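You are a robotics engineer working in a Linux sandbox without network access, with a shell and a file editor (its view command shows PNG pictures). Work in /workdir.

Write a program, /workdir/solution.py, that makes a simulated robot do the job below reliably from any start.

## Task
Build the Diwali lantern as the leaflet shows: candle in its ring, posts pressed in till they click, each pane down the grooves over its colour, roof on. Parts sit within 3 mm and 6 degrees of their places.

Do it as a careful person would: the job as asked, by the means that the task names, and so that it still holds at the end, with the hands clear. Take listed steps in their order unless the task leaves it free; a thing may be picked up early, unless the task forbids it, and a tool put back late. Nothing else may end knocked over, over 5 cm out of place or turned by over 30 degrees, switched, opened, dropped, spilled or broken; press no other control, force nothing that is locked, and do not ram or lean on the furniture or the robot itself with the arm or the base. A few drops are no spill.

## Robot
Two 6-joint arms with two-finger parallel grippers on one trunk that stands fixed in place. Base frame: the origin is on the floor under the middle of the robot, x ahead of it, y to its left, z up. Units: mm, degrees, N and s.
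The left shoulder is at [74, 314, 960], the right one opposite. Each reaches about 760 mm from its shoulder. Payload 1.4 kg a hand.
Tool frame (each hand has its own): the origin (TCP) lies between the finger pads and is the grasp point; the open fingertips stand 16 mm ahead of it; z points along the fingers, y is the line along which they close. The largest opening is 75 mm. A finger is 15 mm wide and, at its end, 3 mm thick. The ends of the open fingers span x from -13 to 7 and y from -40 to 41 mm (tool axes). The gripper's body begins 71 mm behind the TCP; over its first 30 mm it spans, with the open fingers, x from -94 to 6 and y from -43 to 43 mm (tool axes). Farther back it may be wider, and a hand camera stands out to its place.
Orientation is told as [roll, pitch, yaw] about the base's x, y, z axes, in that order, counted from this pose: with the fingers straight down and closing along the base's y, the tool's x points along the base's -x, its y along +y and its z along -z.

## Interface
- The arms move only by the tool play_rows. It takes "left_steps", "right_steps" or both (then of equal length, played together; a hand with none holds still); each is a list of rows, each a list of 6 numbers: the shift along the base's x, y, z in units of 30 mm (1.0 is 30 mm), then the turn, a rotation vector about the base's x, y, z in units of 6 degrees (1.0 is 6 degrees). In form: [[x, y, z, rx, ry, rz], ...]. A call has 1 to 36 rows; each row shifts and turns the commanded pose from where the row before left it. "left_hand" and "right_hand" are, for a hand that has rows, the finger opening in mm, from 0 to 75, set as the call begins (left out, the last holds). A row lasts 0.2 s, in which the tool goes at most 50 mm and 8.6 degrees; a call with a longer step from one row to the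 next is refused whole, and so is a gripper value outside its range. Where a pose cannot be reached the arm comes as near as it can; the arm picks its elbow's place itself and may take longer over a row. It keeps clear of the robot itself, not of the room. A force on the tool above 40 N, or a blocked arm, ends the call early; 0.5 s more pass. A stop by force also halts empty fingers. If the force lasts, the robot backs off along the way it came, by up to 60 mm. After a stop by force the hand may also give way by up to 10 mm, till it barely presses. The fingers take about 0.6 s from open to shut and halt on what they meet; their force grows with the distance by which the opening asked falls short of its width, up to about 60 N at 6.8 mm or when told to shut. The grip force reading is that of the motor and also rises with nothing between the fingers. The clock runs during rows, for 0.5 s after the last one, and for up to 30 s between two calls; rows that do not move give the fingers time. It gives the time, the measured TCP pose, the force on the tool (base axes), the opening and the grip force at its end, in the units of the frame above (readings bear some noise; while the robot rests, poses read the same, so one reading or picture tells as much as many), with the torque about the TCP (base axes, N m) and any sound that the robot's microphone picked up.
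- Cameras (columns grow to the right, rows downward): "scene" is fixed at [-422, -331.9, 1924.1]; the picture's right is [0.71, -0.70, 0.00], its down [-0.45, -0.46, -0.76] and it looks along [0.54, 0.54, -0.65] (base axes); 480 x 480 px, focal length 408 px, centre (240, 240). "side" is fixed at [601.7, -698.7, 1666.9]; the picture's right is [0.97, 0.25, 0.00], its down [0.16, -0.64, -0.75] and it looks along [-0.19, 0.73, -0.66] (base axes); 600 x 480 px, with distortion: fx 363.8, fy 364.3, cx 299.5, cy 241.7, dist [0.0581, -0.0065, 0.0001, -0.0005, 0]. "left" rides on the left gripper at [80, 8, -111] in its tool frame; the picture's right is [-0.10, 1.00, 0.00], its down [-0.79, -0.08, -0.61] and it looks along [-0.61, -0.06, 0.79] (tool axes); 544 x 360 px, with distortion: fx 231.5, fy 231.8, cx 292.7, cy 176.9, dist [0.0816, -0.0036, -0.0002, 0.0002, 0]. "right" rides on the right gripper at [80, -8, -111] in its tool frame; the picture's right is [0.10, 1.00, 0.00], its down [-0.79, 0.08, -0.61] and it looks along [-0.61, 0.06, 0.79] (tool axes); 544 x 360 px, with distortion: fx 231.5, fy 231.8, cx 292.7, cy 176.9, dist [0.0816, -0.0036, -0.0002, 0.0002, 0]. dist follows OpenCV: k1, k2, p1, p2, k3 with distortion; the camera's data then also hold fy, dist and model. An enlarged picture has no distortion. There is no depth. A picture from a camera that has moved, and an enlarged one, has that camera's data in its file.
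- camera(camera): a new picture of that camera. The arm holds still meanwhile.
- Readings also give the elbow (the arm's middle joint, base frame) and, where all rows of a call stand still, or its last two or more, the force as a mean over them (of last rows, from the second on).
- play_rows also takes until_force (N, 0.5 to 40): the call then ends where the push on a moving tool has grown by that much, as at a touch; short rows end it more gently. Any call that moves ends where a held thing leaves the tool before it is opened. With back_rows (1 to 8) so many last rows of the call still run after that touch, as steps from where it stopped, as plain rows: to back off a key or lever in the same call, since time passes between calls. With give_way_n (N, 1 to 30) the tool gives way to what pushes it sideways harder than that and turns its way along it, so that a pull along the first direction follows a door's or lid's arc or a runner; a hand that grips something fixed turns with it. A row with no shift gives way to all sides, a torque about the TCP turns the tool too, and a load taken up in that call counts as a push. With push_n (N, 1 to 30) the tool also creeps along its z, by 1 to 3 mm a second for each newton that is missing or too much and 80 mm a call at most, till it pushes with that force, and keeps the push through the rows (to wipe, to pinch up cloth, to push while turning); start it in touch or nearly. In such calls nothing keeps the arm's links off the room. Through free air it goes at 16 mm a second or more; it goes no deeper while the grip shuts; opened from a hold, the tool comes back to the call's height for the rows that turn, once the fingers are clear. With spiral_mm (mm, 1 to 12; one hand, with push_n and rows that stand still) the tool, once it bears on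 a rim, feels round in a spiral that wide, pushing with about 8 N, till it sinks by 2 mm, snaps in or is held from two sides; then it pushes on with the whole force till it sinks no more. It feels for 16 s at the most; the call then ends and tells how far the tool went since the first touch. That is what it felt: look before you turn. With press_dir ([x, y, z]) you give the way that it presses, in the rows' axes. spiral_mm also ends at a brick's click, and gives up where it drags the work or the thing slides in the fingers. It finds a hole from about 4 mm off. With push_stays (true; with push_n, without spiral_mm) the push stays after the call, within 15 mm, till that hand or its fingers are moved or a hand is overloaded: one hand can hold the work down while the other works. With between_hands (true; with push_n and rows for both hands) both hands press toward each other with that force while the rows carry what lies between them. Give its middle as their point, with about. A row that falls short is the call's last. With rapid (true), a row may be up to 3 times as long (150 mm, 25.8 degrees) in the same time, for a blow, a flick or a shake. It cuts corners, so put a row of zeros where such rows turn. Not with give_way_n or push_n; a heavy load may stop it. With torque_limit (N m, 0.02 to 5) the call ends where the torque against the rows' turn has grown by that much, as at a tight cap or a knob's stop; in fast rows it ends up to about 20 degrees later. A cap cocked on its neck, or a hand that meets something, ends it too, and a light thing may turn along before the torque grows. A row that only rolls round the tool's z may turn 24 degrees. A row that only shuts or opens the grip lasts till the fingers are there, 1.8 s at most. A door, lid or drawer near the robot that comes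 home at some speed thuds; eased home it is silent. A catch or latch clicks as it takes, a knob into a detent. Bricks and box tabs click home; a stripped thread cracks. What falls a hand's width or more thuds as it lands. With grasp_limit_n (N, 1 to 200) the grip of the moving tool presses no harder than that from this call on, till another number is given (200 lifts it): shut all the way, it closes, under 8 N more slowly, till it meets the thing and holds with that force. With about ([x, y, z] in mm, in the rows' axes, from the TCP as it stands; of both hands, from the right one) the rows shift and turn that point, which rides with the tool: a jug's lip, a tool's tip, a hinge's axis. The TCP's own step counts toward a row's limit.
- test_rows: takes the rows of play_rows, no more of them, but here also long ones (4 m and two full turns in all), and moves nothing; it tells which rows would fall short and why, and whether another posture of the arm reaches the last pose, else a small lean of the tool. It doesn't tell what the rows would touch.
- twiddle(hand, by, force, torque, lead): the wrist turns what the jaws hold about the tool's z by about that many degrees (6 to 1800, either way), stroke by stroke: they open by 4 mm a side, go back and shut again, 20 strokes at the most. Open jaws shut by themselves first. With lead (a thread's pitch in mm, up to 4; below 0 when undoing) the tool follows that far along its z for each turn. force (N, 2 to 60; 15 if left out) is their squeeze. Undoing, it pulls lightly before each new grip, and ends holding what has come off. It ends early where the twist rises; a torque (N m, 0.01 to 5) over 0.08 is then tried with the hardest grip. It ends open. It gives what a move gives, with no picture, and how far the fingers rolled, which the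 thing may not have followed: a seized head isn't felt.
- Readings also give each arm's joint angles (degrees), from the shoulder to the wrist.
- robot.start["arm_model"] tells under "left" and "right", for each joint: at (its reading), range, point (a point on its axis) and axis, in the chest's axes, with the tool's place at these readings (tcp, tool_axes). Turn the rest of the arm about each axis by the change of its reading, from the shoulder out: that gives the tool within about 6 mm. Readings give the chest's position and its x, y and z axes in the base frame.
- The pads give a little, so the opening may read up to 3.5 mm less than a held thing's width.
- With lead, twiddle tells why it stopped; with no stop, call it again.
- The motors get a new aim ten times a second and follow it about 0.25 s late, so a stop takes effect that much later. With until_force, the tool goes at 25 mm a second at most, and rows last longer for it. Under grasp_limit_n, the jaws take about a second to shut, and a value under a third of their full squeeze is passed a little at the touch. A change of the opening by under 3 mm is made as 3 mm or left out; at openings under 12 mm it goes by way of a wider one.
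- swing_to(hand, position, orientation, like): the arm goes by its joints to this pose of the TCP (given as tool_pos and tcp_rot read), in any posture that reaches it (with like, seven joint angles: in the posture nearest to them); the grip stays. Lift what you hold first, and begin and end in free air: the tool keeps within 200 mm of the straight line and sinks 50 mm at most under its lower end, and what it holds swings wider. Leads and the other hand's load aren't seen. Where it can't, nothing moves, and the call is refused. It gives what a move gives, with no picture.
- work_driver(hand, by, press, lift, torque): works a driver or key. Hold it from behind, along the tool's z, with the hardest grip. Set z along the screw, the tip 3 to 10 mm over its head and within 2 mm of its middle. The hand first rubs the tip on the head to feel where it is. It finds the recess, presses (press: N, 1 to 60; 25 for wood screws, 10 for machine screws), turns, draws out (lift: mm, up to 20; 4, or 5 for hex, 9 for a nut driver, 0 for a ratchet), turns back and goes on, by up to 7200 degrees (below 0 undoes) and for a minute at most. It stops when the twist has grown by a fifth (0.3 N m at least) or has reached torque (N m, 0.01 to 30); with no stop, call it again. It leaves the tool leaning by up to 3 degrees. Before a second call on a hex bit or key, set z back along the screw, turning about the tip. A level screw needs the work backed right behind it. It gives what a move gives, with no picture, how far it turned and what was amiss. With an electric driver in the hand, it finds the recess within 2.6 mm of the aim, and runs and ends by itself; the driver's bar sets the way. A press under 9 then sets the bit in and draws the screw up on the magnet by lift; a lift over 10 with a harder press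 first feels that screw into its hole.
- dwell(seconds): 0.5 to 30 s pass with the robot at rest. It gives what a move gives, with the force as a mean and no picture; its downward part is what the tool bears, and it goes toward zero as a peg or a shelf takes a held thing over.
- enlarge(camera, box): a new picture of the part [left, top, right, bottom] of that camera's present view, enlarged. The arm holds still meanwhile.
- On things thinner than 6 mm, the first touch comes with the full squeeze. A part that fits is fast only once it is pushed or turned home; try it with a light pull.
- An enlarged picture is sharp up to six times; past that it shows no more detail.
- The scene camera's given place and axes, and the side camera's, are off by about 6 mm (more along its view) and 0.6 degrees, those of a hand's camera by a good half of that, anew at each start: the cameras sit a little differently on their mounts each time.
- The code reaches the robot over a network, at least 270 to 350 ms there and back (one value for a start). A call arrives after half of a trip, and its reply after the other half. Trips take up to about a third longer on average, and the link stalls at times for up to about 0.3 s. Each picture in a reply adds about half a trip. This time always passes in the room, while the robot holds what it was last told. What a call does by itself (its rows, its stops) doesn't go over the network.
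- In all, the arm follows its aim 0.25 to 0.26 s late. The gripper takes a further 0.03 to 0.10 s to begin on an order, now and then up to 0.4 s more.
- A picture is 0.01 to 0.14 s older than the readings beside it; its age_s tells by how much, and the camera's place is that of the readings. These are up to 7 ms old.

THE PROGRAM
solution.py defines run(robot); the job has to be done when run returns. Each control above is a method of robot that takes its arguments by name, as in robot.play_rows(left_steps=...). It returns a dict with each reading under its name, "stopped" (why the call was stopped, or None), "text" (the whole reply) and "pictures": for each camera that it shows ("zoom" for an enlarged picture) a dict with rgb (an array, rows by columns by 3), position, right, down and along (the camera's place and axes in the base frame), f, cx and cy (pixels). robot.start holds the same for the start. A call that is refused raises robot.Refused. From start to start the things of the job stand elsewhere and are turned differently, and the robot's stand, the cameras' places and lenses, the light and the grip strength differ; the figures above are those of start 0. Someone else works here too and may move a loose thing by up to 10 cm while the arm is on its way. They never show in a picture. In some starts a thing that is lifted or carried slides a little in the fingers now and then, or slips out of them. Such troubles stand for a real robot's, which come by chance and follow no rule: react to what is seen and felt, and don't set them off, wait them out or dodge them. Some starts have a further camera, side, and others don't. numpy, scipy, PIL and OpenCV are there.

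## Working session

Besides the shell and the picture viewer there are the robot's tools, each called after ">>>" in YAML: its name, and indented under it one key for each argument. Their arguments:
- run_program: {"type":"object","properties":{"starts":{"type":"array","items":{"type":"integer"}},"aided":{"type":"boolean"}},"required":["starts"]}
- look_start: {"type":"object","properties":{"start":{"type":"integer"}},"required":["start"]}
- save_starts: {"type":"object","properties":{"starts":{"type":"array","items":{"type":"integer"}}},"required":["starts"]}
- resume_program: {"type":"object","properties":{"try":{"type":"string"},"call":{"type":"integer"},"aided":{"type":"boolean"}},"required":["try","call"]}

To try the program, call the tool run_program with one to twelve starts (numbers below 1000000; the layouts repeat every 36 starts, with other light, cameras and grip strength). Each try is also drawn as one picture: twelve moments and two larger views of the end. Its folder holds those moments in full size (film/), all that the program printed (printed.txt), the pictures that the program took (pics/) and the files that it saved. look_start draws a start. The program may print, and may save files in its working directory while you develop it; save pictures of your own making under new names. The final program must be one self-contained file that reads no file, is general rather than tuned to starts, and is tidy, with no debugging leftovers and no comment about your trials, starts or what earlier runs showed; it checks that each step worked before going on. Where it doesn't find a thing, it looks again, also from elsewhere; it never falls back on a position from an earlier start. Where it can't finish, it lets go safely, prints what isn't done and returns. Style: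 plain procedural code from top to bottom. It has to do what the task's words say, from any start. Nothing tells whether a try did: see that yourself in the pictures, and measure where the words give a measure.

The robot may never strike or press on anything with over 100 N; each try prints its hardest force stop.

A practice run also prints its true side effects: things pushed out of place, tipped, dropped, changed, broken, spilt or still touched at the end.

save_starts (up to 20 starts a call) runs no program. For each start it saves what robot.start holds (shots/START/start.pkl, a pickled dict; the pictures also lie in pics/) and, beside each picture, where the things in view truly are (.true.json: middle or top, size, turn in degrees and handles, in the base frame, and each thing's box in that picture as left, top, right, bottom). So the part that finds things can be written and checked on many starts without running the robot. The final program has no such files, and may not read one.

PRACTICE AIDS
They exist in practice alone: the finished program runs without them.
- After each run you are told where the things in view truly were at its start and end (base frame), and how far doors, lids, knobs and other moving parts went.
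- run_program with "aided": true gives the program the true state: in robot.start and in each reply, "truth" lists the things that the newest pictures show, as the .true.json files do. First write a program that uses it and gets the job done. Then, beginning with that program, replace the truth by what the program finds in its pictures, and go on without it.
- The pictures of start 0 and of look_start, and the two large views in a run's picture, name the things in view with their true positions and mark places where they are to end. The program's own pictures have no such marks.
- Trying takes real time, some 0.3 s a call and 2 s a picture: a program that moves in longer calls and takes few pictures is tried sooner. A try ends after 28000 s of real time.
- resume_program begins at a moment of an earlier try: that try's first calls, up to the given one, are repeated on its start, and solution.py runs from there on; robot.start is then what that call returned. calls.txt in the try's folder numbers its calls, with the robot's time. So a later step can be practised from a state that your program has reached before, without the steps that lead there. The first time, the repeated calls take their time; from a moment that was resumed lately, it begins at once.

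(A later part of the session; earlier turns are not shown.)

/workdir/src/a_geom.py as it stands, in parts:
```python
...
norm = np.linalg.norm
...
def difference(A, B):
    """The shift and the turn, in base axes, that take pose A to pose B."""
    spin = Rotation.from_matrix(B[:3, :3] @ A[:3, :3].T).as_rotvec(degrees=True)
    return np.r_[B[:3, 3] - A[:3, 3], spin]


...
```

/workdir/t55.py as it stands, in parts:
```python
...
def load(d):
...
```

>>> run_program:
  starts: [14,16,17,18,20,21,22,23,24,28,30,32]

```text
start 14: the program ran to its end; ended at 806 s after 448 calls; force stops 0; side effects: none; picture: runs/028_start14/film.png
truly, at the start (base frame, mm): lantern base middle [424.0, 33.0, 764.0], turned -76.0 degrees; battery candle middle [402.0, 285.0, 784.0], turned -37.0 degrees; pink lantern pane middle [346.0, -186.0, 807.0], turned -90.0 degrees; yellow lantern pane middle [446.0, -186.0, 807.0], turned -90.0 degrees; green lantern pane middle [496.0, -186.0, 807.0], turned -90.0 degrees; pink lantern pane middle [546.0, -186.0, 807.0], turned -90.0 degrees; yellow lantern pane middle [596.0, -186.0, 807.0], turned -90.0 degrees; green lantern pane middle [396.0, -186.0, 807.0], turned -90.0 degrees; lantern roof middle [510.0, -349.0, 790.0], turned 165.0 degrees; lantern post middle [401.0, 149.0, 818.0], turned -90.0 degrees; lantern post middle [471.0, 149.0, 818.0], turned -90.0 degrees; lantern post middle [541.0, 149.0, 818.0], turned -90.0 degrees; lantern post middle [401.0, 209.0, 818.0], turned -90.0 degrees; lantern post middle [471.0, 209.0, 818.0], turned -90.0 degrees; lantern post middle [541.0, 209.0, 818.0], turned -90.0 degrees; teacloth middle [495.0, 483.0, 768.0], its own corners [[462.0, 468.0, 745.0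], [531.0, 412.0, 746.0], [575.0, 552.0, 746.0], [405.0, 535.0, 746.0]], 29% lying open
truly, at the end (base frame, mm): lantern base middle [389.0, 4.0, 764.0], turned -86.0 degrees; battery candle middle [390.0, 4.0, 798.0], turned -123.0 degrees; pink lantern pane middle [335.0, 30.0, 821.0], turned -116.0 degrees; yellow lantern pane middle [339.0, -29.0, 821.0], turned -56.0 degrees; green lantern pane middle [386.0, 64.0, 821.0], turned 5.0 degrees; pink lantern pane middle [444.0, -23.0, 821.0], turned -116.0 degrees; yellow lantern pane middle [439.0, 38.0, 821.0], turned -56.0 degrees; green lantern pane middle [394.0, -56.0, 821.0], turned 4.0 degrees; lantern roof middle [390.0, 4.0, 907.0], turned -146.0 degrees; lantern post middle [459.0, 9.0, 818.0], turned -86.0 degrees; lantern post middle [420.0, 67.0, 818.0], turned -86.0 degrees; lantern post middle [350.0, 62.0, 818.0], turned -87.0 degrees; lantern post middle [428.0, -54.0, 818.0], turned -27.0 degrees; lantern post middle [359.0, -59.0, 818.0], turned -87.0 degrees; lantern post middle [319.0, -1.0, 818.0], turned -86.0 degrees; teacloth middle [495.0, 483.0, 768.0], its own corners [[462.0, 468.0, 745.0], [531.0, 412.0, 746.0], [575.0, 552.0, 746.0], [405.0, 535.0, 746.0]], 29% lying open
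The lantern is built.

start 16: the program ran to its end; ended at 770 s after 430 calls; force stops 0; side effects: none; picture: runs/028_start16/film.png
truly, at the start (base frame, mm): lantern base middle [355.0, -79.0, 764.0], turned -47.0 degrees; battery candle middle [354.0, 171.0, 784.0], turned -180.0 degrees; pink lantern pane middle [296.0, -286.0, 807.0], turned -90.0 degrees; yellow lantern pane middle [396.0, -286.0, 807.0], turned -90.0 degrees; green lantern pane middle [446.0, -286.0, 807.0], turned -90.0 degrees; pink lantern pane middle [496.0, -286.0, 807.0], turned -90.0 degrees; yellow lantern pane middle [546.0, -286.0, 807.0], turned -90.0 degrees; green lantern pane middle [346.0, -286.0, 807.0], turned -90.0 degrees; lantern roof middle [408.0, -409.0, 790.0], turned 175.0 degrees; lantern post middle [351.0, 49.0, 818.0], turned -90.0 degrees; lantern post middle [421.0, 49.0, 818.0], turned -90.0 degrees; lantern post middle [491.0, 49.0, 818.0], turned -90.0 degrees; lantern post middle [351.0, 109.0, 818.0], turned -90.0 degrees; lantern post middle [421.0, 109.0, 818.0], turned -90.0 degrees; lantern post middle [491.0, 109.0, 818.0], turned -90.0 degrees; teacloth middle [445.0, 383.0, 768.0], its own corners [[412.0, 368.0, 745.0], [481.0, 312.0, 746.0], [525.0, 452.0, 746.0], [355.0, 435.0, 746.0]], 29% lying open
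truly, at the end (base frame, mm): lantern base middle [340.0, -85.0, 764.0], turned -29.0 degrees; battery candle middle [340.0, -85.0, 798.0], turned 107.0 degrees; pink lantern pane middle [289.0, -116.0, 821.0], turned -58.0 degrees; yellow lantern pane middle [342.0, -145.0, 821.0], turned 2.0 degrees; green lantern pane middle [394.0, -113.0, 821.0], turned -118.0 degrees; pink lantern pane middle [391.0, -53.0, 821.0], turned -59.0 degrees; yellow lantern pane middle [338.0, -24.0, 821.0], turned 2.0 degrees; green lantern pane middle [287.0, -56.0, 821.0], turned -119.0 degrees; lantern roof middle [340.0, -84.0, 907.0], turned -149.0 degrees; lantern post middle [410.0, -83.0, 818.0], turned -88.0 degrees; lantern post middle [374.0, -23.0, 818.0], turned -89.0 degrees; lantern post middle [304.0, -25.0, 818.0], turned -148.0 degrees; lantern post middle [377.0, -144.0, 818.0], turned -29.0 degrees; lantern post middle [307.0, -146.0, 818.0], turned -88.0 degrees; lantern post middle [270.0, -87.0, 818.0], turned -88.0 degrees; teacloth middle [445.0, 383.0, 768.0], its own corners [[412.0, 368.0, 745.0], [481.0, 312.0, 746.0], [525.0, 452.0, 746.0], [355.0, 435.0, 746.0]], 29% lying open
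The lantern is built.

start 17: the program ran to its end; ended at 744 s after 420 calls; force stops 0; side effects: none; picture: runs/028_start17/film.png
truly, at the start (base frame, mm): lantern base middle [480.0, 84.0, 764.0], turned 98.0 degrees; battery candle middle [420.0, 382.0, 784.0], turned 165.0 degrees; pink lantern pane middle [346.0, -136.0, 807.0], turned -90.0 degrees; yellow lantern pane middle [446.0, -136.0, 807.0], turned -90.0 degrees; green lantern pane middle [496.0, -136.0, 807.0], turned -90.0 degrees; pink lantern pane middle [546.0, -136.0, 807.0], turned -90.0 degrees; yellow lantern pane middle [596.0, -136.0, 807.0], turned -90.0 degrees; green lantern pane middle [396.0, -136.0, 807.0], turned -90.0 degrees; lantern roof middle [459.0, -345.0, 790.0], turned 135.0 degrees; lantern post middle [401.0, 199.0, 818.0], turned -90.0 degrees; lantern post middle [471.0, 199.0, 818.0], turned -90.0 degrees; lantern post middle [541.0, 199.0, 818.0], turned -90.0 degrees; lantern post middle [401.0, 259.0, 818.0], turned -90.0 degrees; lantern post middle [471.0, 259.0, 818.0], turned -90.0 degrees; lantern post middle [541.0, 259.0, 818.0], turned -90.0 degrees; teacloth middle [495.0, 533.0, 768.0], its own corners [[462.0, 518.0, 745.0], [531.0, 462.0, 746.0], [575.0, 602.0, 746.0], [405.0, 585.0, 746.0]], 29% lying open
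truly, at the end (base frame, mm): lantern base middle [388.0, 12.0, 764.0], turned 98.0 degrees; battery candle middle [389.0, 12.0, 798.0], turned 115.0 degrees; pink lantern pane middle [332.0, 35.0, 821.0], turned -112.0 degrees; yellow lantern pane middle [340.0, -25.0, 821.0], turned -51.0 degrees; green lantern pane middle [379.0, 72.0, 821.0], turned 8.0 degrees; pink lantern pane middle [444.0, -10.0, 821.0], turned -112.0 degrees; yellow lantern pane middle [436.0, 49.0, 821.0], turned -52.0 degrees; green lantern pane middle [397.0, -48.0, 821.0], turned 8.0 degrees; lantern roof middle [388.0, 13.0, 907.0], turned 158.0 degrees; lantern post middle [458.0, 22.0, 818.0], turned -82.0 degrees; lantern post middle [414.0, 77.0, 818.0], turned -82.0 degrees; lantern post middle [345.0, 67.0, 818.0], turned -82.0 degrees; lantern post middle [432.0, -43.0, 818.0], turned -22.0 degrees; lantern post middle [362.0, -53.0, 818.0], turned -82.0 degrees; lantern post middle [319.0, 2.0, 818.0], turned -82.0 degrees; teacloth middle [495.0, 533.0, 768.0], its own corners [[462.0, 518.0, 745.0], [531.0, 462.0, 746.0], [575.0, 602.0, 746.0], [405.0, 585.0, 746.0]], 29% lying open
The lantern is built.

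start 18: the program ran to its end; ended at 793 s after 455 calls; force stops 0; side effects: none; picture: runs/028_start18/film.png
truly, at the start (base frame, mm): lantern base middle [454.0, 87.0, 764.0], turned 89.0 degrees; battery candle middle [411.0, 382.0, 784.0], turned 5.0 degrees; pink lantern pane middle [396.0, -136.0, 807.0], turned -90.0 degrees; yellow lantern pane middle [496.0, -136.0, 807.0], turned -90.0 degrees; green lantern pane middle [546.0, -136.0, 807.0], turned -90.0 degrees; pink lantern pane middle [596.0, -136.0, 807.0], turned -90.0 degrees; yellow lantern pane middle [646.0, -136.0, 807.0], turned -90.0 degrees; green lantern pane middle [446.0, -136.0, 807.0], turned -90.0 degrees; lantern roof middle [403.0, -289.0, 790.0], turned -171.0 degrees; lantern post middle [451.0, 199.0, 818.0], turned -90.0 degrees; lantern post middle [521.0, 199.0, 818.0], turned -90.0 degrees; lantern post middle [591.0, 199.0, 818.0], turned -90.0 degrees; lantern post middle [451.0, 259.0, 818.0], turned -90.0 degrees; lantern post middle [521.0, 259.0, 818.0], turned -90.0 degrees; lantern post middle [591.0, 259.0, 818.0], turned -90.0 degrees; teacloth middle [545.0, 533.0, 768.0], its own corners [[512.0, 518.0, 745.0], [581.0, 462.0, 746.0], [625.0, 602.0, 746.0], [455.0, 585.0, 746.0]], 29% lying open
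truly, at the end (base frame, mm): lantern base middle [434.0, 15.0, 764.0], turned 96.0 degrees; battery candle middle [434.0, 15.0, 798.0], turned -51.0 degrees; pink lantern pane middle [379.0, 40.0, 821.0], turned -114.0 degrees; yellow lantern pane middle [385.0, -21.0, 821.0], turned -55.0 degrees; green lantern pane middle [428.0, 75.0, 821.0], turned 6.0 degrees; pink lantern pane middle [489.0, -10.0, 821.0], turned -114.0 degrees; yellow lantern pane middle [483.0, 51.0, 821.0], turned -54.0 degrees; green lantern pane middle [439.0, -45.0, 821.0], turned 6.0 degrees; lantern roof middle [433.0, 15.0, 907.0], turned -144.0 degrees; lantern post middle [503.0, 22.0, 818.0], turned -84.0 degrees; lantern post middle [463.0, 79.0, 818.0], turned -84.0 degrees; lantern post middle [393.0, 72.0, 818.0], turned -84.0 degrees; lantern post middle [475.0, -42.0, 818.0], turned -83.0 degrees; lantern post middle [405.0, -49.0, 818.0], turned -84.0 degrees; lantern post middle [364.0, 8.0, 818.0], turned -85.0 degrees; teacloth middle [545.0, 533.0, 768.0], its own corners [[512.0, 518.0, 745.0], [581.0, 462.0, 746.0], [625.0, 602.0, 746.0], [455.0, 585.0, 746.0]], 29% lying open
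The lantern is built.

start 20: the program ran to its end; ended at 751 s after 427 calls; force stops 0; side effects: none; picture: runs/028_start20/film.png
truly, at the start (base frame, mm): lantern base middle [432.0, -17.0, 764.0], turned -23.0 degrees; battery candle middle [423.0, 318.0, 784.0], turned -56.0 degrees; pink lantern pane middle [396.0, -186.0, 807.0], turned -90.0 degrees; yellow lantern pane middle [496.0, -186.0, 807.0], turned -90.0 degrees; green lantern pane middle [546.0, -186.0, 807.0], turned -90.0 degrees; pink lantern pane middle [596.0, -186.0, 807.0], turned -90.0 degrees; yellow lantern pane middle [646.0, -186.0, 807.0], turned -90.0 degrees; green lantern pane middle [446.0, -186.0, 807.0], turned -90.0 degrees; lantern roof middle [505.0, -381.0, 790.0], turned -144.0 degrees; lantern post middle [451.0, 149.0, 818.0], turned -90.0 degrees; lantern post middle [521.0, 149.0, 818.0], turned -90.0 degrees; lantern post middle [591.0, 149.0, 818.0], turned -90.0 degrees; lantern post middle [451.0, 209.0, 818.0], turned -90.0 degrees; lantern post middle [521.0, 209.0, 818.0], turned -90.0 degrees; lantern post middle [591.0, 209.0, 818.0], turned -90.0 degrees; teacloth middle [545.0, 483.0, 768.0], its own corners [[512.0, 468.0, 745.0], [581.0, 412.0, 746.0], [625.0, 552.0, 746.0], [455.0, 535.0, 746.0]], 29% lying open
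truly, at the end (base frame, mm): lantern base middle [434.0, 2.0, 764.0], turned -27.0 degrees; battery candle middle [434.0, 1.0, 798.0], turned -99.0 degrees; pink lantern pane middle [383.0, -31.0, 821.0], turned -56.0 degrees; yellow lantern pane middle [438.0, -59.0, 821.0], turned 3.0 degrees; green lantern pane middle [488.0, -25.0, 821.0], turned -117.0 degrees; pink lantern pane middle [484.0, 35.0, 821.0], turned -56.0 degrees; yellow lantern pane middle [431.0, 62.0, 821.0], turned 3.0 degrees; green lantern pane middle [380.0, 28.0, 821.0], turned -116.0 degrees; lantern roof middle [434.0, 2.0, 907.0], turned -87.0 degrees; lantern post middle [504.0, 6.0, 818.0], turned -87.0 degrees; lantern post middle [465.0, 64.0, 818.0], turned -87.0 degrees; lantern post middle [395.0, 60.0, 818.0], turned -87.0 degrees; lantern post middle [473.0, -57.0, 818.0], turned -86.0 degrees; lantern post middle [403.0, -61.0, 818.0], turned -87.0 degrees; lantern post middle [364.0, -3.0, 818.0], turned -87.0 degrees; teacloth middle [545.0, 483.0, 768.0], its own corners [[512.0, 468.0, 745.0], [581.0, 412.0, 746.0], [625.0, 552.0, 746.0], [455.0, 535.0, 746.0]], 29% lying open
The lantern is built.

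start 21: the program ran to its end; ended at 830 s after 469 calls; force stops 0; side effects: none; picture: runs/028_start21/film.png
truly, at the start (base frame, mm): lantern base middle [309.0, 55.0, 764.0], turned 40.0 degrees; battery candle middle [319.0, 371.0, 784.0], turned -95.0 degrees; pink lantern pane middle [246.0, -136.0, 807.0], turned -90.0 degrees; yellow lantern pane middle [346.0, -136.0, 807.0], turned -90.0 degrees; green lantern pane middle [396.0, -136.0, 807.0], turned -90.0 degrees; pink lantern pane middle [446.0, -136.0, 807.0], turned -90.0 degrees; yellow lantern pane middle [496.0, -136.0, 807.0], turned -90.0 degrees; green lantern pane middle [296.0, -136.0, 807.0], turned -90.0 degrees; lantern roof middle [296.0, -306.0, 790.0], turned 146.0 degrees; lantern post middle [301.0, 199.0, 818.0], turned -90.0 degrees; lantern post middle [371.0, 199.0, 818.0], turned -90.0 degrees; lantern post middle [441.0, 199.0, 818.0], turned -90.0 degrees; lantern post middle [301.0, 259.0, 818.0], turned -90.0 degrees; lantern post middle [371.0, 259.0, 818.0], turned -90.0 degrees; lantern post middle [441.0, 259.0, 818.0], turned -90.0 degrees; cream parts board middle [371.0, 29.0, 759.0], turned -90.0 degrees
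truly, at the end (base frame, mm): lantern base middle [352.0, 14.0, 764.0], turned 43.0 degrees; battery candle middle [352.0, 15.0, 798.0], turned -68.0 degrees; pink lantern pane middle [366.0, -45.0, 821.0], turned 13.0 degrees; yellow lantern pane middle [294.0, 32.0, 821.0], turned -107.0 degrees; green lantern pane middle [396.0, 55.0, 821.0], turned -47.0 degrees; pink lantern pane middle [338.0, 73.0, 821.0], turned 13.0 degrees; yellow lantern pane middle [410.0, -3.0, 821.0], turned -107.0 degrees; green lantern pane middle [308.0, -28.0, 821.0], turned -47.0 degrees; lantern roof middle [352.0, 15.0, 907.0], turned 103.0 degrees; lantern post middle [420.0, 30.0, 818.0], turned -137.0 degrees; lantern post middle [372.0, 81.0, 818.0], turned -137.0 degrees; lantern post middle [304.0, 65.0, 818.0], turned -77.0 degrees; lantern post middle [400.0, -37.0, 818.0], turned -17.0 degrees; lantern post middle [332.0, -53.0, 818.0], turned -77.0 degrees; lantern post middle [284.0, -2.0, 818.0], turned -136.0 degrees; teacloth middle [395.0, 533.0, 768.0], its own corners [[362.0, 518.0, 745.0], [431.0, 462.0, 746.0], [475.0, 602.0, 746.0], [305.0, 585.0, 746.0]], 29% lying open
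The lantern is built.

start 22: the program ran to its end; ended at 775 s after 439 calls; force stops 0; side effects: none; picture: runs/028_start22/film.png
truly, at the start (base frame, mm): lantern base middle [501.0, 100.0, 764.0], turned -96.0 degrees; battery candle middle [433.0, 358.0, 784.0], turned -121.0 degrees; pink lantern pane middle [396.0, -136.0, 807.0], turned -90.0 degrees; yellow lantern pane middle [496.0, -136.0, 807.0], turned -90.0 degrees; green lantern pane middle [546.0, -136.0, 807.0], turned -90.0 degrees; pink lantern pane middle [596.0, -136.0, 807.0], turned -90.0 degrees; yellow lantern pane middle [646.0, -136.0, 807.0], turned -90.0 degrees; green lantern pane middle [446.0, -136.0, 807.0], turned -90.0 degrees; lantern roof middle [516.0, -297.0, 790.0], turned 89.0 degrees; lantern post middle [451.0, 199.0, 818.0], turned -90.0 degrees; lantern post middle [521.0, 199.0, 818.0], turned -90.0 degrees; lantern post middle [591.0, 199.0, 818.0], turned -90.0 degrees; lantern post middle [451.0, 259.0, 818.0], turned -90.0 degrees; lantern post middle [521.0, 259.0, 818.0], turned -90.0 degrees; lantern post middle [591.0, 259.0, 818.0], turned -90.0 degrees; cream parts board middle [521.0, 29.0, 759.0], turned -90.0 degrees
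truly, at the end (base frame, mm): lantern base middle [442.0, 17.0, 764.0], turned -88.0 degrees; battery candle middle [442.0, 17.0, 798.0], turned -179.0 degrees; pink lantern pane middle [389.0, 46.0, 821.0], turned -118.0 degrees; yellow lantern pane middle [390.0, -15.0, 821.0], turned -58.0 degrees; green lantern pane middle [440.0, 77.0, 821.0], turned 1.0 degrees; pink lantern pane middle [495.0, -13.0, 821.0], turned -118.0 degrees; yellow lantern pane middle [493.0, 48.0, 821.0], turned -58.0 degrees; green lantern pane middle [443.0, -44.0, 821.0], turned 2.0 degrees; lantern roof middle [441.0, 17.0, 907.0], turned 91.0 degrees; lantern post middle [512.0, 19.0, 818.0], turned -88.0 degrees; lantern post middle [475.0, 78.0, 818.0], turned -88.0 degrees; lantern post middle [405.0, 76.0, 818.0], turned -89.0 degrees; lantern post middle [478.0, -43.0, 818.0], turned -88.0 degrees; lantern post middle [409.0, -45.0, 818.0], turned -88.0 degrees; lantern post middle [372.0, 15.0, 818.0], turned -88.0 degrees; teacloth middle [545.0, 533.0, 768.0], its own corners [[512.0, 518.0, 745.0], [581.0, 462.0, 746.0], [625.0, 602.0, 746.0], [455.0, 585.0, 746.0]], 29% lying open
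The lantern is built.

start 23: the program ran to its end; ended at 835 s after 459 calls; force stops 0; side effects: none; picture: runs/028_start23/film.png
truly, at the start (base frame, mm): lantern base middle [399.0, 69.0, 764.0], turned 161.0 degrees; battery candle middle [439.0, 377.0, 784.0], turned -48.0 degrees; pink lantern pane middle [346.0, -136.0, 807.0], turned -90.0 degrees; yellow lantern pane middle [446.0, -136.0, 807.0], turned -90.0 degrees; green lantern pane middle [496.0, -136.0, 807.0], turned -90.0 degrees; pink lantern pane middle [546.0, -136.0, 807.0], turned -90.0 degrees; yellow lantern pane middle [596.0, -136.0, 807.0], turned -90.0 degrees; green lantern pane middle [396.0, -136.0, 807.0], turned -90.0 degrees; lantern roof middle [501.0, -291.0, 790.0], turned -164.0 degrees; lantern post middle [401.0, 199.0, 818.0], turned -90.0 degrees; lantern post middle [471.0, 199.0, 818.0], turned -90.0 degrees; lantern post middle [541.0, 199.0, 818.0], turned -90.0 degrees; lantern post middle [401.0, 259.0, 818.0], turned -90.0 degrees; lantern post middle [471.0, 259.0, 818.0], turned -90.0 degrees; lantern post middle [541.0, 259.0, 818.0], turned -90.0 degrees; teacloth middle [495.0, 533.0, 768.0], its own corners [[462.0, 518.0, 745.0], [531.0, 462.0, 746.0], [575.0, 602.0, 746.0], [405.0, 585.0, 746.0]], 29% lying open
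truly, at the end (base frame, mm): lantern base middle [387.0, 8.0, 764.0], turned 158.0 degrees; battery candle middle [387.0, 8.0, 798.0], turned -99.0 degrees; pink lantern pane middle [339.0, -29.0, 821.0], turned -52.0 degrees; yellow lantern pane middle [395.0, -51.0, 821.0], turned 8.0 degrees; green lantern pane middle [443.0, -14.0, 821.0], turned -112.0 degrees; pink lantern pane middle [435.0, 45.0, 821.0], turned -52.0 degrees; yellow lantern pane middle [378.0, 68.0, 821.0], turned 8.0 degrees; green lantern pane middle [330.0, 31.0, 821.0], turned -112.0 degrees; lantern roof middle [387.0, 9.0, 907.0], turned -142.0 degrees; lantern post middle [456.0, 18.0, 818.0], turned -82.0 degrees; lantern post middle [413.0, 73.0, 818.0], turned -82.0 degrees; lantern post middle [343.0, 63.0, 818.0], turned -82.0 degrees; lantern post middle [430.0, -47.0, 818.0], turned -23.0 degrees; lantern post middle [360.0, -57.0, 818.0], turned -82.0 degrees; lantern post middle [317.0, -2.0, 818.0], turned -82.0 degrees; teacloth middle [495.0, 533.0, 768.0], its own corners [[462.0, 518.0, 745.0], [531.0, 462.0, 746.0], [575.0, 602.0, 746.0], [405.0, 585.0, 746.0]], 29% lying open
The lantern is built.

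start 24: the program ran to its end; ended at 363 s after 200 calls; force stops 0; side effects: none; picture: runs/028_start24/film.png
truly, at the start (base frame, mm): lantern base middle [443.0, -54.0, 764.0], turned -85.0 degrees; battery candle middle [348.0, 192.0, 784.0], turned 177.0 degrees; pink lantern pane middle [296.0, -286.0, 807.0], turned -90.0 degrees; yellow lantern pane middle [396.0, -286.0, 807.0], turned -90.0 degrees; green lantern pane middle [446.0, -286.0, 807.0], turned -90.0 degrees; pink lantern pane middle [496.0, -286.0, 807.0], turned -90.0 degrees; yellow lantern pane middle [546.0, -286.0, 807.0], turned -90.0 degrees; green lantern pane middle [346.0, -286.0, 807.0], turned -90.0 degrees; lantern roof middle [502.0, -432.0, 790.0], turned 27.0 degrees; lantern post middle [351.0, 49.0, 818.0], turned -90.0 degrees; lantern post middle [421.0, 49.0, 818.0], turned -90.0 degrees; lantern post middle [491.0, 49.0, 818.0], turned -90.0 degrees; lantern post middle [351.0, 109.0, 818.0], turned -90.0 degrees; lantern post middle [421.0, 109.0, 818.0], turned -90.0 degrees; lantern post middle [491.0, 109.0, 818.0], turned -90.0 degrees; teacloth middle [445.0, 383.0, 768.0], its own corners [[412.0, 368.0, 745.0], [481.0, 312.0, 746.0], [525.0, 452.0, 746.0], [355.0, 435.0, 746.0]], 29% lying open
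truly, at the end (base frame, mm): lantern base middle [330.0, -92.0, 764.0], turned -88.0 degrees; battery candle middle [331.0, -92.0, 798.0], turned 121.0 degrees; pink lantern pane middle [296.0, -286.0, 807.0], turned -90.0 degrees; yellow lantern pane middle [396.0, -286.0, 807.0], turned -90.0 degrees; green lantern pane middle [446.0, -286.0, 807.0], turned -90.0 degrees; pink lantern pane middle [496.0, -286.0, 807.0], turned -90.0 degrees; yellow lantern pane middle [546.0, -286.0, 807.0], turned -90.0 degrees; green lantern pane middle [346.0, -286.0, 807.0], turned -90.0 degrees; lantern roof middle [502.0, -432.0, 790.0], turned 27.0 degrees; lantern post middle [400.0, -90.0, 818.0], turned -88.0 degrees; lantern post middle [421.0, 49.0, 818.0], turned -90.0 degrees; lantern post middle [491.0, 49.0, 818.0], turned -90.0 degrees; lantern post middle [367.0, -151.0, 818.0], turned -28.0 degrees; lantern post middle [343.0, 256.0, 763.0], turned 97.0 degrees; lantern post middle [491.0, 109.0, 818.0], turned -90.0 degrees; teacloth middle [445.0, 383.0, 768.0], its own corners [[412.0, 368.0, 745.0], [481.0, 312.0, 746.0], [525.0, 452.0, 746.0], [355.0, 435.0, 746.0]], 29% lying open
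Trying again: a move was cut short: stopped in row 4 (left hand): the held thing left the tool; the commanded pose is now the measured one
Stopped: the post was not found again. Not done: post, post, post, post, pane, pane, pane, pane, pane, pane, roof.

start 28: the program ran to its end; ended at 858 s after 487 calls; force stops 0; side effects: none; picture: runs/028_start28/film.png
truly, at the start (base frame, mm): lantern base middle [416.0, 78.0, 764.0], turned -113.0 degrees; battery candle middle [375.0, 328.0, 784.0], turned -50.0 degrees; pink lantern pane middle [346.0, -136.0, 807.0], turned -90.0 degrees; yellow lantern pane middle [446.0, -136.0, 807.0], turned -90.0 degrees; green lantern pane middle [496.0, -136.0, 807.0], turned -90.0 degrees; pink lantern pane middle [546.0, -136.0, 807.0], turned -90.0 degrees; yellow lantern pane middle [596.0, -136.0, 807.0], turned -90.0 degrees; green lantern pane middle [396.0, -136.0, 807.0], turned -90.0 degrees; lantern roof middle [542.0, -289.0, 790.0], turned -116.0 degrees; lantern post middle [401.0, 199.0, 818.0], turned -90.0 degrees; lantern post middle [471.0, 199.0, 818.0], turned -90.0 degrees; lantern post middle [541.0, 199.0, 818.0], turned -90.0 degrees; lantern post middle [401.0, 259.0, 818.0], turned -90.0 degrees; lantern post middle [471.0, 259.0, 818.0], turned -90.0 degrees; lantern post middle [541.0, 259.0, 818.0], turned -90.0 degrees; teacloth middle [495.0, 533.0, 768.0], its own corners [[462.0, 518.0, 745.0], [531.0, 462.0, 746.0], [575.0, 602.0, 746.0], [405.0, 585.0, 746.0]], 29% lying open
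truly, at the end (base frame, mm): lantern base middle [387.0, 13.0, 764.0], turned -144.0 degrees; battery candle middle [388.0, 13.0, 798.0], turned -149.0 degrees; pink lantern pane middle [393.0, -47.0, 821.0], turned 6.0 degrees; yellow lantern pane middle [331.0, 37.0, 821.0], turned -113.0 degrees; green lantern pane middle [436.0, 50.0, 821.0], turned -54.0 degrees; pink lantern pane middle [380.0, 74.0, 821.0], turned 6.0 degrees; yellow lantern pane middle [443.0, -11.0, 821.0], turned -114.0 degrees; green lantern pane middle [338.0, -22.0, 821.0], turned -53.0 degrees; lantern roof middle [387.0, 14.0, 907.0], turned -83.0 degrees; lantern post middle [457.0, 21.0, 818.0], turned -84.0 degrees; lantern post middle [415.0, 77.0, 818.0], turned -84.0 degrees; lantern post middle [346.0, 70.0, 818.0], turned -83.0 degrees; lantern post middle [429.0, -43.0, 818.0], turned -84.0 degrees; lantern post middle [359.0, -51.0, 818.0], turned -84.0 degrees; lantern post middle [318.0, 6.0, 818.0], turned -84.0 degrees; teacloth middle [495.0, 533.0, 768.0], its own corners [[462.0, 518.0, 745.0], [531.0, 462.0, 746.0], [575.0, 602.0, 746.0], [405.0, 585.0, 746.0]], 29% lying open
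Trying again: a move was cut short: stopped in row 5 (left hand): the held thing left the tool; the commanded pose is now the measured one
Trying again: the pane would not line up
The lantern is built.

start 30: the program ran to its end; ended at 1034 s after 568 calls; force stops 0; side effects: none; picture: runs/028_start30/film.png
truly, at the start (base frame, mm): lantern base middle [481.0, -78.0, 764.0], turned 82.0 degrees; battery candle middle [450.0, 222.0, 784.0], turned 178.0 degrees; pink lantern pane middle [396.0, -286.0, 807.0], turned -90.0 degrees; yellow lantern pane middle [496.0, -286.0, 807.0], turned -90.0 degrees; green lantern pane middle [546.0, -286.0, 807.0], turned -90.0 degrees; pink lantern pane middle [596.0, -286.0, 807.0], turned -90.0 degrees; yellow lantern pane middle [646.0, -286.0, 807.0], turned -90.0 degrees; green lantern pane middle [446.0, -286.0, 807.0], turned -90.0 degrees; lantern roof middle [532.0, -457.0, 790.0], turned -13.0 degrees; lantern post middle [451.0, 49.0, 818.0], turned -90.0 degrees; lantern post middle [521.0, 49.0, 818.0], turned -90.0 degrees; lantern post middle [591.0, 49.0, 818.0], turned -90.0 degrees; lantern post middle [451.0, 109.0, 818.0], turned -90.0 degrees; lantern post middle [521.0, 109.0, 818.0], turned -90.0 degrees; lantern post middle [591.0, 109.0, 818.0], turned -90.0 degrees; teacloth middle [545.0, 383.0, 768.0], its own corners [[512.0, 368.0, 745.0], [581.0, 312.0, 746.0], [625.0, 452.0, 746.0], [455.0, 435.0, 746.0]], 29% lying open
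truly, at the end (base frame, mm): lantern base middle [436.0, -87.0, 764.0], turned 84.0 degrees; battery candle middle [435.0, -87.0, 798.0], turned 145.0 degrees; pink lantern pane middle [387.0, -51.0, 821.0], turned -126.0 degrees; yellow lantern pane middle [379.0, -111.0, 821.0], turned -66.0 degrees; green lantern pane middle [442.0, -26.0, 821.0], turned -6.0 degrees; pink lantern pane middle [484.0, -122.0, 821.0], turned -126.0 degrees; yellow lantern pane middle [491.0, -62.0, 821.0], turned -66.0 degrees; green lantern pane middle [429.0, -147.0, 821.0], turned -6.0 degrees; lantern roof middle [435.0, -86.0, 907.0], turned 24.0 degrees; lantern post middle [505.0, -94.0, 818.0], turned -96.0 degrees; lantern post middle [477.0, -30.0, 818.0], turned -96.0 degrees; lantern post middle [407.0, -23.0, 818.0], turned -97.0 degrees; lantern post middle [464.0, -151.0, 818.0], turned -36.0 degrees; lantern post middle [394.0, -143.0, 818.0], turned -37.0 degrees; lantern post middle [366.0, -79.0, 818.0], turned -96.0 degrees; teacloth middle [545.0, 383.0, 768.0], its own corners [[512.0, 368.0, 745.0], [581.0, 312.0, 746.0], [625.0, 452.0, 746.0], [455.0, 435.0, 746.0]], 29% lying open
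Trying again: the post would not go in
The lantern is built.

start 32: the program ran to its end; ended at 723 s after 425 calls; force stops 0; side effects: none; picture: runs/028_start32/film.png
truly, at the start (base frame, mm): lantern base middle [323.0, 24.0, 764.0], turned -149.0 degrees; battery candle middle [339.0, 292.0, 784.0], turned -52.0 degrees; pink lantern pane middle [296.0, -186.0, 807.0], turned -90.0 degrees; yellow lantern pane middle [396.0, -186.0, 807.0], turned -90.0 degrees; green lantern pane middle [446.0, -186.0, 807.0], turned -90.0 degrees; pink lantern pane middle [496.0, -186.0, 807.0], turned -90.0 degrees; yellow lantern pane middle [546.0, -186.0, 807.0], turned -90.0 degrees; green lantern pane middle [346.0, -186.0, 807.0], turned -90.0 degrees; lantern roof middle [394.0, -377.0, 790.0], turned -103.0 degrees; lantern post middle [351.0, 149.0, 818.0], turned -90.0 degrees; lantern post middle [421.0, 149.0, 818.0], turned -90.0 degrees; lantern post middle [491.0, 149.0, 818.0], turned -90.0 degrees; lantern post middle [351.0, 209.0, 818.0], turned -90.0 degrees; lantern post middle [421.0, 209.0, 818.0], turned -90.0 degrees; lantern post middle [491.0, 209.0, 818.0], turned -90.0 degrees; teacloth middle [445.0, 483.0, 768.0], its own corners [[412.0, 468.0, 745.0], [481.0, 412.0, 746.0], [525.0, 552.0, 746.0], [355.0, 535.0, 746.0]], 29% lying open
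truly, at the end (base frame, mm): lantern base middle [342.0, -5.0, 764.0], turned -139.0 degrees; battery candle middle [342.0, -6.0, 798.0], turned -160.0 degrees; pink lantern pane middle [353.0, -65.0, 821.0], turned 11.0 degrees; yellow lantern pane middle [285.0, 15.0, 821.0], turned -109.0 degrees; green lantern pane middle [387.0, 34.0, 821.0], turned -49.0 degrees; pink lantern pane middle [330.0, 54.0, 821.0], turned 11.0 degrees; yellow lantern pane middle [399.0, -25.0, 821.0], turned -109.0 degrees; green lantern pane middle [297.0, -46.0, 821.0], turned -49.0 degrees; lantern roof middle [341.0, -5.0, 907.0], turned -19.0 degrees; lantern post middle [411.0, 8.0, 818.0], turned -79.0 degrees; lantern post middle [365.0, 61.0, 818.0], turned -79.0 degrees; lantern post middle [296.0, 47.0, 818.0], turned -80.0 degrees; lantern post middle [388.0, -58.0, 818.0], turned -19.0 degrees; lantern post middle [319.0, -72.0, 818.0], turned -79.0 degrees; lantern post middle [273.0, -19.0, 818.0], turned -139.0 degrees; teacloth middle [445.0, 483.0, 768.0], its own corners [[412.0, 468.0, 745.0], [481.0, 412.0, 746.0], [525.0, 552.0, 746.0], [355.0, 535.0, 746.0]], 29% lying open
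The lantern is built.
```

```bash
cd /workdir; cp solution.py good_028.py; for s in 24 28; do echo == $s; python show.py 028_start$s retry,plan | cut -c1-200 | grep -v "heard: snap"| head -24; done; python show.py 028_start30 retry,entry,spiral | cut -c1-150 | grep -v "heard: snap" | head -40
```

```text
== 24
56 plan base (24.4, 'right', 5, np.float64(-33.21252248410321)) P(452.4 -46.0 767.6 y36.1 l0.0) P(343.0 -78.2 767.6 y33.1 l0.0)
71 plan candle 14.81 left 20 0
96 plan post 14.45 left 30 240
120 plan post 14.80 left 20 300
141 plan post 14.37 left 20 240
147 play left t274 [427.4 123.8 999.8] F [-2.5  1.7 -0.9] w 0.0 stopped in row 4 (left hand): the held thing left the tool; the commanded pose is now the measured one []
147 retry a move was cut short: stopped in row 4 (left hand): the held thing left the tool; the commanded pose is now the measured one
== 28
56 plan base (24.7, 'left', 5, np.float64(-23.840999973320823)) P(419.9 78.5 767.0 y7.2 l0.0) P(391.3 12.2 767.0 y-21.7 l0.0)
65 play left t116 [416.4  31.9 824.7] F [ 0.1  0.6 -1.7] w 40.5 stopped in row 5 (left hand): the held thing left the tool; the commanded pose is now the measured one []
65 retry a move was cut short: stopped in row 5 (left hand): the held thing left the tool; the commanded pose is now the measured one
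80 plan base (24.7, 'left', 5, np.float64(-19.70944261792285)) P(419.7 67.2 766.0 y1.8 l0.0) P(391.3 12.2 766.0 y-21.7 l0.0)
95 plan candle 14.45 left 10 60
117 plan post 8.33 left 20 300
152 plan post 14.86 left 20 300
174 plan post 8.32 left 20 300
199 plan post 14.83 left 20 300
220 plan post 8.31 left 20 300
251 plan post 14.81 left 20 300
278 plan pane 14.14 right 20 0
302 plan pane 14.74 right 20 0
325 plan pane 5.73 right 45 0
359 retry the pane would not line up
385 plan pane 14.79 right 30 0
408 plan pane 14.53 right 30 0
437 plan pane 14.39 right 35 0
463 plan roof 14.93 right 20 0
108 entry candle 2.64 [-0.8 -1.2  1.6  0.2  0.  -0.3]
139 entry post -0.75 [-0.6 -0.7  1.2 -0.  -0.1  0.4]
168 entry post 0.37 [-0.1 -0.   2.4 -0.1 -0.2  0.1]
199 entry post 8.54 [ 3.5 -2.7 10.5 -1.  -0.7  0.3]
216 entry post 7.70 [ 3.1 -3.5  9.7 -0.8 -0.7 -0.1]
218 play left t396 [ 401.1 -136.1  864.2] F [-0.6  1.   1. ] w 19.1 stopped in row 2 (left hand): the force on the tool changed by as much as was aske
218 spiral post 8.56 [ 1.4 -5.6 10.6 -3.1 -4.3 -0.2]
229 entry post 5.37 [-0.1 -0.3  7.4 -0.1 -0.1 -0.2]
231 play left t430 [ 399.1 -132.   854.7] F [0.2 0.1 0.3] w 19.1 stopped in row 2 (left hand): the force on the tool changed by as much as was asked; 
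231 spiral post -0.78 [-1.3 -1.2  1.2 -1.2 -1.5  0. ]
259 entry post 1.04 [-0.3  0.2  3.  -0.1  0.   0. ]
284 entry post 1.21 [-0.2  0.7  3.2 -0.3  0.1  0.2]
315 entry post 7.73 [ 1.3 -2.6  9.7 -0.2 -0.4 -0.2]
329 entry post 7.93 [ 3.  -2.   9.9 -0.5 -0.5 -0.1]
331 play left t620 [408.1 -10.5 849.7] F [ 0.7 -0.4  0.6] w 19.1 stopped in row 2 (left hand): the force on the tool changed by as much as was asked; 
331 spiral post 8.38 [ 2.3 -2.8 10.4 -2.3 -2.8 -0.6]
348 entry post 7.87 [ 1.8 -1.7  9.9 -0.7 -0.6  0.1]
350 play left t662 [407.3 -10.1 849.5] F [-1.3  1.2  0.4] w 19.1 stopped in row 2 (left hand): the force on the tool changed by as much as was asked; 
350 spiral post 7.97 [ 1.1 -2.2 10.  -3.3 -4.   0.1]
358 entry post 8.09 [ 2.5 -1.9 10.1 -0.1 -0.2 -0.3]
360 play left t692 [407.5  -9.9 849.6] F [-0.3 -0.3  0.2] w 19.1 stopped in row 2 (left hand): the force on the tool changed by as much as was asked; 
360 spiral post 8.16 [ 1.7 -2.9 10.2 -1.8 -2.5 -0.9]
361 retry the post would not go in
372 entry post 2.90 [ 1.4 -0.   4.9  0.5  0.3 -0.2]
402 entry pane 1.16 [  0.7   0.2 100.2   0.5   0.    0.1]
428 entry pane 2.40 [ -0.2  -0.1 101.4  -0.   -0.1  -0.2]
454 entry pane 0.57 [-1.2  1.3 99.6 -0.1  0.   0. ]
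477 entry pane 3.42 [ -0.4  -0.3 102.4   0.2   0.1  -0. ]
506 entry pane -0.49 [-0.3  1.4 98.5  0.1 -0.1  0.3]
535 entry pane -1.62 [-0.8  0.3 97.4  0.2  0.1 -0. ]
561 entry roof 0.32 [-0.3  0.8 -0.7 -0.2 -0.  -0.1]
```

```bash
cd /workdir; cat > t72.py <<'E'
import pickle,glob,numpy as np,sys,collections
exec(open('src/a_geom.py').read())
for r in sys.argv[1:]:
  for d in sorted(glob.glob('runs/'+r+'*')):
    try: L=pickle.load(open(d+'/log.pkl','rb'))
    except: continue
    E=collections.defaultdict(list); F=collections.Counter(); S=[]
    for l in L:
        if l['kind']=='entry': E[l['a'][0]].append(l['a'][1]<5)
        if l['kind']=='fused': F[l['a'][0]]+=1
        if l['kind']=='held':
            x=difference(l['a'][2],l['a'][3])
            if norm(x[:3])>5 and l['a'][4]>.62: S.append('%s%.0f'%(l['a'][0],norm(x[:3])))
    sp=[int(l['a'][1]<5) for l in L if l['kind']=='spiral']
    mn=lambda k,j,kind=None:min([l['a'][j] for l in L if l['kind']==k]+[9])
    print(d[5:],' '.join('%s %d/%d m%d'%(k,sum(v),len(v),F[k]) for k,v in E.items()),'sp',sp,'slides',S,'min frame %.2f stand %.2f seat %.2f'%(mn('frame',3),mn('standing',4),mn('seated',4)))
E
python t72.py 028
```

```text
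028_start14 candle 1/1 m2 post 6/8 m19 pane 6/6 m17 roof 1/1 m2 sp [0] slides [] min frame 0.00 stand 0.67 seat 0.51
028_start16 candle 1/1 m2 post 6/6 m16 pane 6/6 m14 roof 1/1 m4 sp [] slides ['pane6'] min frame 0.00 stand 0.69 seat 0.55
028_start17 candle 1/1 m2 post 6/6 m13 pane 6/7 m16 roof 1/1 m2 sp [] slides ['pane7'] min frame 0.00 stand 0.79 seat 0.63
028_start18 candle 0/1 m3 post 6/6 m15 pane 6/7 m24 roof 1/1 m3 sp [1] slides ['pane6', 'pane9', 'pane8', 'pane8'] min frame 0.00 stand 0.72 seat 0.60
028_start20 candle 1/1 m5 post 6/6 m13 pane 6/6 m14 roof 1/1 m4 sp [] slides [] min frame 0.00 stand 0.71 seat 0.55
028_start21 candle 0/1 m2 post 6/6 m15 pane 6/8 m23 roof 1/1 m5 sp [1] slides ['roof5'] min frame 0.00 stand 0.68 seat 0.61
028_start22 candle 1/1 m2 post 6/6 m12 pane 6/7 m20 roof 1/1 m5 sp [] slides [] min frame 0.00 stand 0.76 seat 0.51
028_start23 candle 0/1 m2 post 6/6 m17 pane 6/7 m21 roof 1/1 m5 sp [1] slides [] min frame 0.00 stand 0.74 seat 0.61
028_start24 candle 1/1 m3 post 2/2 m3 sp [] slides [] min frame 0.77 stand 0.00 seat 0.66
028_start28 candle 1/1 m2 post 6/6 m16 pane 6/6 m25 roof 1/1 m2 sp [] slides [] min frame 0.00 stand 0.77 seat 0.63
028_start30 candle 1/1 m2 post 5/12 m41 pane 6/6 m20 roof 1/1 m3 sp [0, 1, 0, 0, 0] slides [] min frame 0.00 stand 0.72 seat 0.59
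028_start32 candle 1/1 m3 post 6/6 m15 pane 6/6 m14 roof 1/1 m3 sp [] slides ['post23', 'pane7'] min frame 0.00 stand 0.72 seat 0.57
```

```bash
cd /workdir; python show.py 028_start28 play,standing 59 66 | cut -c1-150; python show.py 028_start28 play,standing,carried 83 94 | cut -c1-150;  python show.py 028_start28 fused,land 335 385 | cut -c1-215
```

```text
59 play left t104 [418.1  77.4 784.7] F [0.4 0.3 0.9] w 64.0 None []
60 play left t107 [418.9  78.1 783.6] F [-1.2  1.3  1.8] w 46.6 None []
61 play left t109 [418.3  79.1 786. ] F [ -1.5   1.2 -15.3] w 46.6 None []
62 play left t111 [418.3  79.6 786.4] F [ -0.4   0.2 -16.2] w 46.6 None []
63 play left t112 [417.9  80.  787.8] F [  0.    0.6 -16.3] w 46.6 None []
64 play left t114 [419.7  78.4 791.3] F [ -0.2  -0.1 -16.4] w 46.6 None []
65 play left t116 [416.4  31.9 824.7] F [ 0.1  0.6 -1.7] w 40.5 stopped in row 5 (left hand): the held thing left the tool; the commanded pose is now 
66 play left t117 [416.4  30.6 824.2] F [ 0.2 -0.3 -0.1] w 0.0 None []
83 play left t148 [418.1  68.5 783.7] F [0.2 0.5 2.2] w 63.9 None []
84 play left t151 [418.   68.5 783.8] F [ 1.3 -1.6  3.3] w 46.0 None []
85 play left t153 [417.6  69.4 786.2] F [ -0.8   0.1 -13.9] w 45.9 None []
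86 play left t154 [417.2  69.8 787.4] F [  0.4   0.1 -15.6] w 45.6 None []
87 play left t156 [416.7  70.9 787.7] F [  0.2  -0.2 -15.4] w 45.6 None []
88 play left t157 [418.6  69.7 791.2] F [  0.7  -1.6 -16.4] w 45.6 None []
89 play left t160 [390.4  11.9 797.7] F [ -1.7   1.3 -14.8] w 45.6 None []
90 play left t163 [388.7  13.6 785.1] F [-2.2  1.1  2.8] w 45.6 None []
90 carried P(389.5 12.7 766.0 y-21.6 l0.0) 14
91 play left t164 [388.5  13.4 785.2] F [ 0.5 -0.4  3.3] w 45.6 None []
92 play left t166 [388.3  13.5 784.8] F [ 1.4 -1.4  1.2] w 63.6 None []
93 play left t168 [387.2  15.9 806.1] F [ 0.4 -0.8 -1.5] w 63.6 None []
94 standing base 32 P(389.5 12.7 766.0 y-21.6 l0.0) P(389.7 12.6 767.7 y-24.0 l0.3) 0.91
336 land right 8 True [ 1.6  1.3  0.9  0.1  0.4 -0.5] [-0.2  0.9 -1.9  1.3  0.3  0.4] [-0.6  0.2  0.2 -1.1  0.4 -0.8] [1 1 0 0 1 1] [ 63.8  33.6 -24.   77.7 -44.8  84.3] [ 0.   0.   2.1 -1.9  0.   0. ]
338 fused pane [ -0.7   2.5 117.8   0.3  -0.    0.7] [0.2 0.1 0.2 0.2 0.2 0.3]
339 land right 8 True [ 1.3  2.6  2.5  0.7 -0.1 -0. ] [-0.1  0.2 -0.9  0.1  0.2 -0. ] [-0.4 -0.3  0.7 -1.6  0.2 -1. ] [1 1 0 0 1 1] [ 63.6  34.8 -26.9  80.8 -44.5  85.6] [ 0.   0.   2.2 -2.   0.   0. ]
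341 fused pane [ -1.3   3.3 124.    0.7   0.1  -0.4] [0.2 0.1 0.2 0.2 0.2 0.3]
342 land right 8 True [-0.8  0.1  0.1  0.1  0.  -0.2] [ 0.1  0.1 -0.1  0.3  0.1  0.4] [-0.4 -0.3  0.9 -1.3  0.1 -0.9] [1 1 0 0 1 1] [ 63.5  34.4 -26.2  80.1 -44.4  85.1] [ 0.   0.   2.2 -2.   0.   0. ]
344 fused pane [ -1.8  -0.9 121.3   0.1   0.1  -0.1] [0.2 0.1 0.2 0.2 0.2 0.3]
345 land right 8 True [-0.6  0.3 -0.8 -0.2  0.2 -0.1] [ 0.   0.3 -0.4  0.4  0.1  0.1] [-0.4 -0.4  1.  -1.5  0.  -1.2] [1 1 0 0 1 1] [ 63.5  34.5 -26.4  80.3 -44.4  85.3] [ 0.   0.   2.2 -2.   0.   0. ]
347 fused pane [ -1.7  -1.3 119.9  -0.3   0.2  -0. ] [0.2 0.1 0.2 0.2 0.2 0.3]
348 land right 8 True [ 0.4  0.3 -0.1  0.1  0.1  0.1] [-0.1 -0.1  0.2 -0.4  0.1 -0.3] [-0.5 -0.6  1.3 -1.8 -0.1 -1.3] [1 1 0 0 1 1] [ 63.6  34.6 -26.5  80.5 -44.4  85.4] [ 0.   0.   2.2 -2.   0.   0. ]
350 fused pane [ -1.2  -0.2 121.    0.1   0.2   0.1] [0.2 0.1 0.2 0.2 0.2 0.3]
351 land right 8 True [-1.  -0.3 -0.2 -0.   0.1  0. ] [ 0.1 -0.1  0.2  0.   0.1  0.1] [-0.4 -0.5  1.2 -1.6 -0.1 -1.1] [1 1 0 0 1 1] [ 63.5  34.5 -26.4  80.4 -44.5  85.4] [ 0.   0.   2.2 -2.   0.   0. ]
353 fused pane [ -1.3  -1.3 121.   -0.   -0.1  -0.1] [0.2 0.1 0.2 0.2 0.2 0.3]
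354 land right 8 True [ 0.  -1.1  1.4  0.  -0.1 -0. ] [-0.  -0.3  0.2  0.1 -0.1 -0. ] [-0.5 -0.5  1.1 -1.7 -0.1 -1.2] [1 1 0 0 1 1] [ 63.5  34.4 -26.2  80.2 -44.4  85.2] [ 0.   0.   2.2 -2.   0.   0. ]
356 fused pane [ -0.6  -2.3 122.   -0.   -0.   -0.1] [0.2 0.1 0.2 0.2 0.2 0.3]
357 land right 8 True [-0.9  0.7  0.7  0.1 -0.2 -0.2] [ 0.2  0.1 -0.4  0.4 -0.1  0.5] [-0.4 -0.3  0.9 -1.6 -0.1 -1.2] [1 1 0 0 1 1] [ 63.5  34.4 -26.3  80.1 -44.4  85.1] [ 0.   0.   2.2 -2.   0.   0. ]
359 fused pane [ -1.7  -0.  122.    0.2  -0.2  -0.1] [0.2 0.1 0.2 0.2 0.2 0.3]
367 land right 8 True [ 0.   0.   1.5  0.3  0.  -0.1] [-0.1 -0.2 -0.1  0.1  0.1  0. ] [-0.6 -0.3  1.  -1.8 -0.  -1.5] [1 1 0 0 1 1] [ 63.8  33.8 -25.   79.4 -44.8  85.7] [ 0.   0.   2.2 -1.9  0.   0. ]
369 fused pane [ -1.6  -0.7 121.6   0.6  -0.3  -0. ] [0.2 0.1 0.2 0.2 0.2 0.3]
370 land right 8 True [-0.2 -0.4 -0.7 -0.5  0.3  0.2] [-0.   0.4 -0.5  0.5  0.1 -0.3] [-0.5 -0.2  0.9 -1.6 -0.1 -1.5] [1 1 0 0 1 1] [ 63.6  34.5 -26.4  80.3 -44.4  85.4] [ 0.   0.   2.2 -2.   0.   0. ]
372 fused pane [ -1.1  -1.9 120.4  -0.6   0.1   0.1] [0.2 0.1 0.2 0.2 0.2 0.3]
373 land right 8 True [ 0.   0.4 -1.  -0.   0.1  0. ] [-0.   0.1  0.  -0.1  0.1 -0. ] [-0.5 -0.5  1.3 -2.  -0.1 -1.3] [1 1 0 0 1 1] [ 63.6  34.4 -26.3  80.3 -44.4  85.3] [ 0.   0.   2.2 -2.   0.   0. ]
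375 fused pane [ -1.4  -0.8 120.   -0.1   0.1   0. ] [0.2 0.1 0.2 0.2 0.2 0.3]
376 land right 8 True [ 0.8 -0.8 -0.6  0.  -0.1 -0.1] [-0.1 -0.2  0.5 -0.4 -0.1 -0.1] [-0.5 -0.6  1.4 -2.1 -0.2 -1.3] [1 1 0 0 1 1] [ 63.6  34.4 -26.2  80.2 -44.5  85.3] [ 0.   0.   2.2 -2.   0.   0. ]
378 fused pane [  0.1  -1.4 120.5   0.1  -0.1   0.1] [0.2 0.1 0.2 0.2 0.2 0.3]
```

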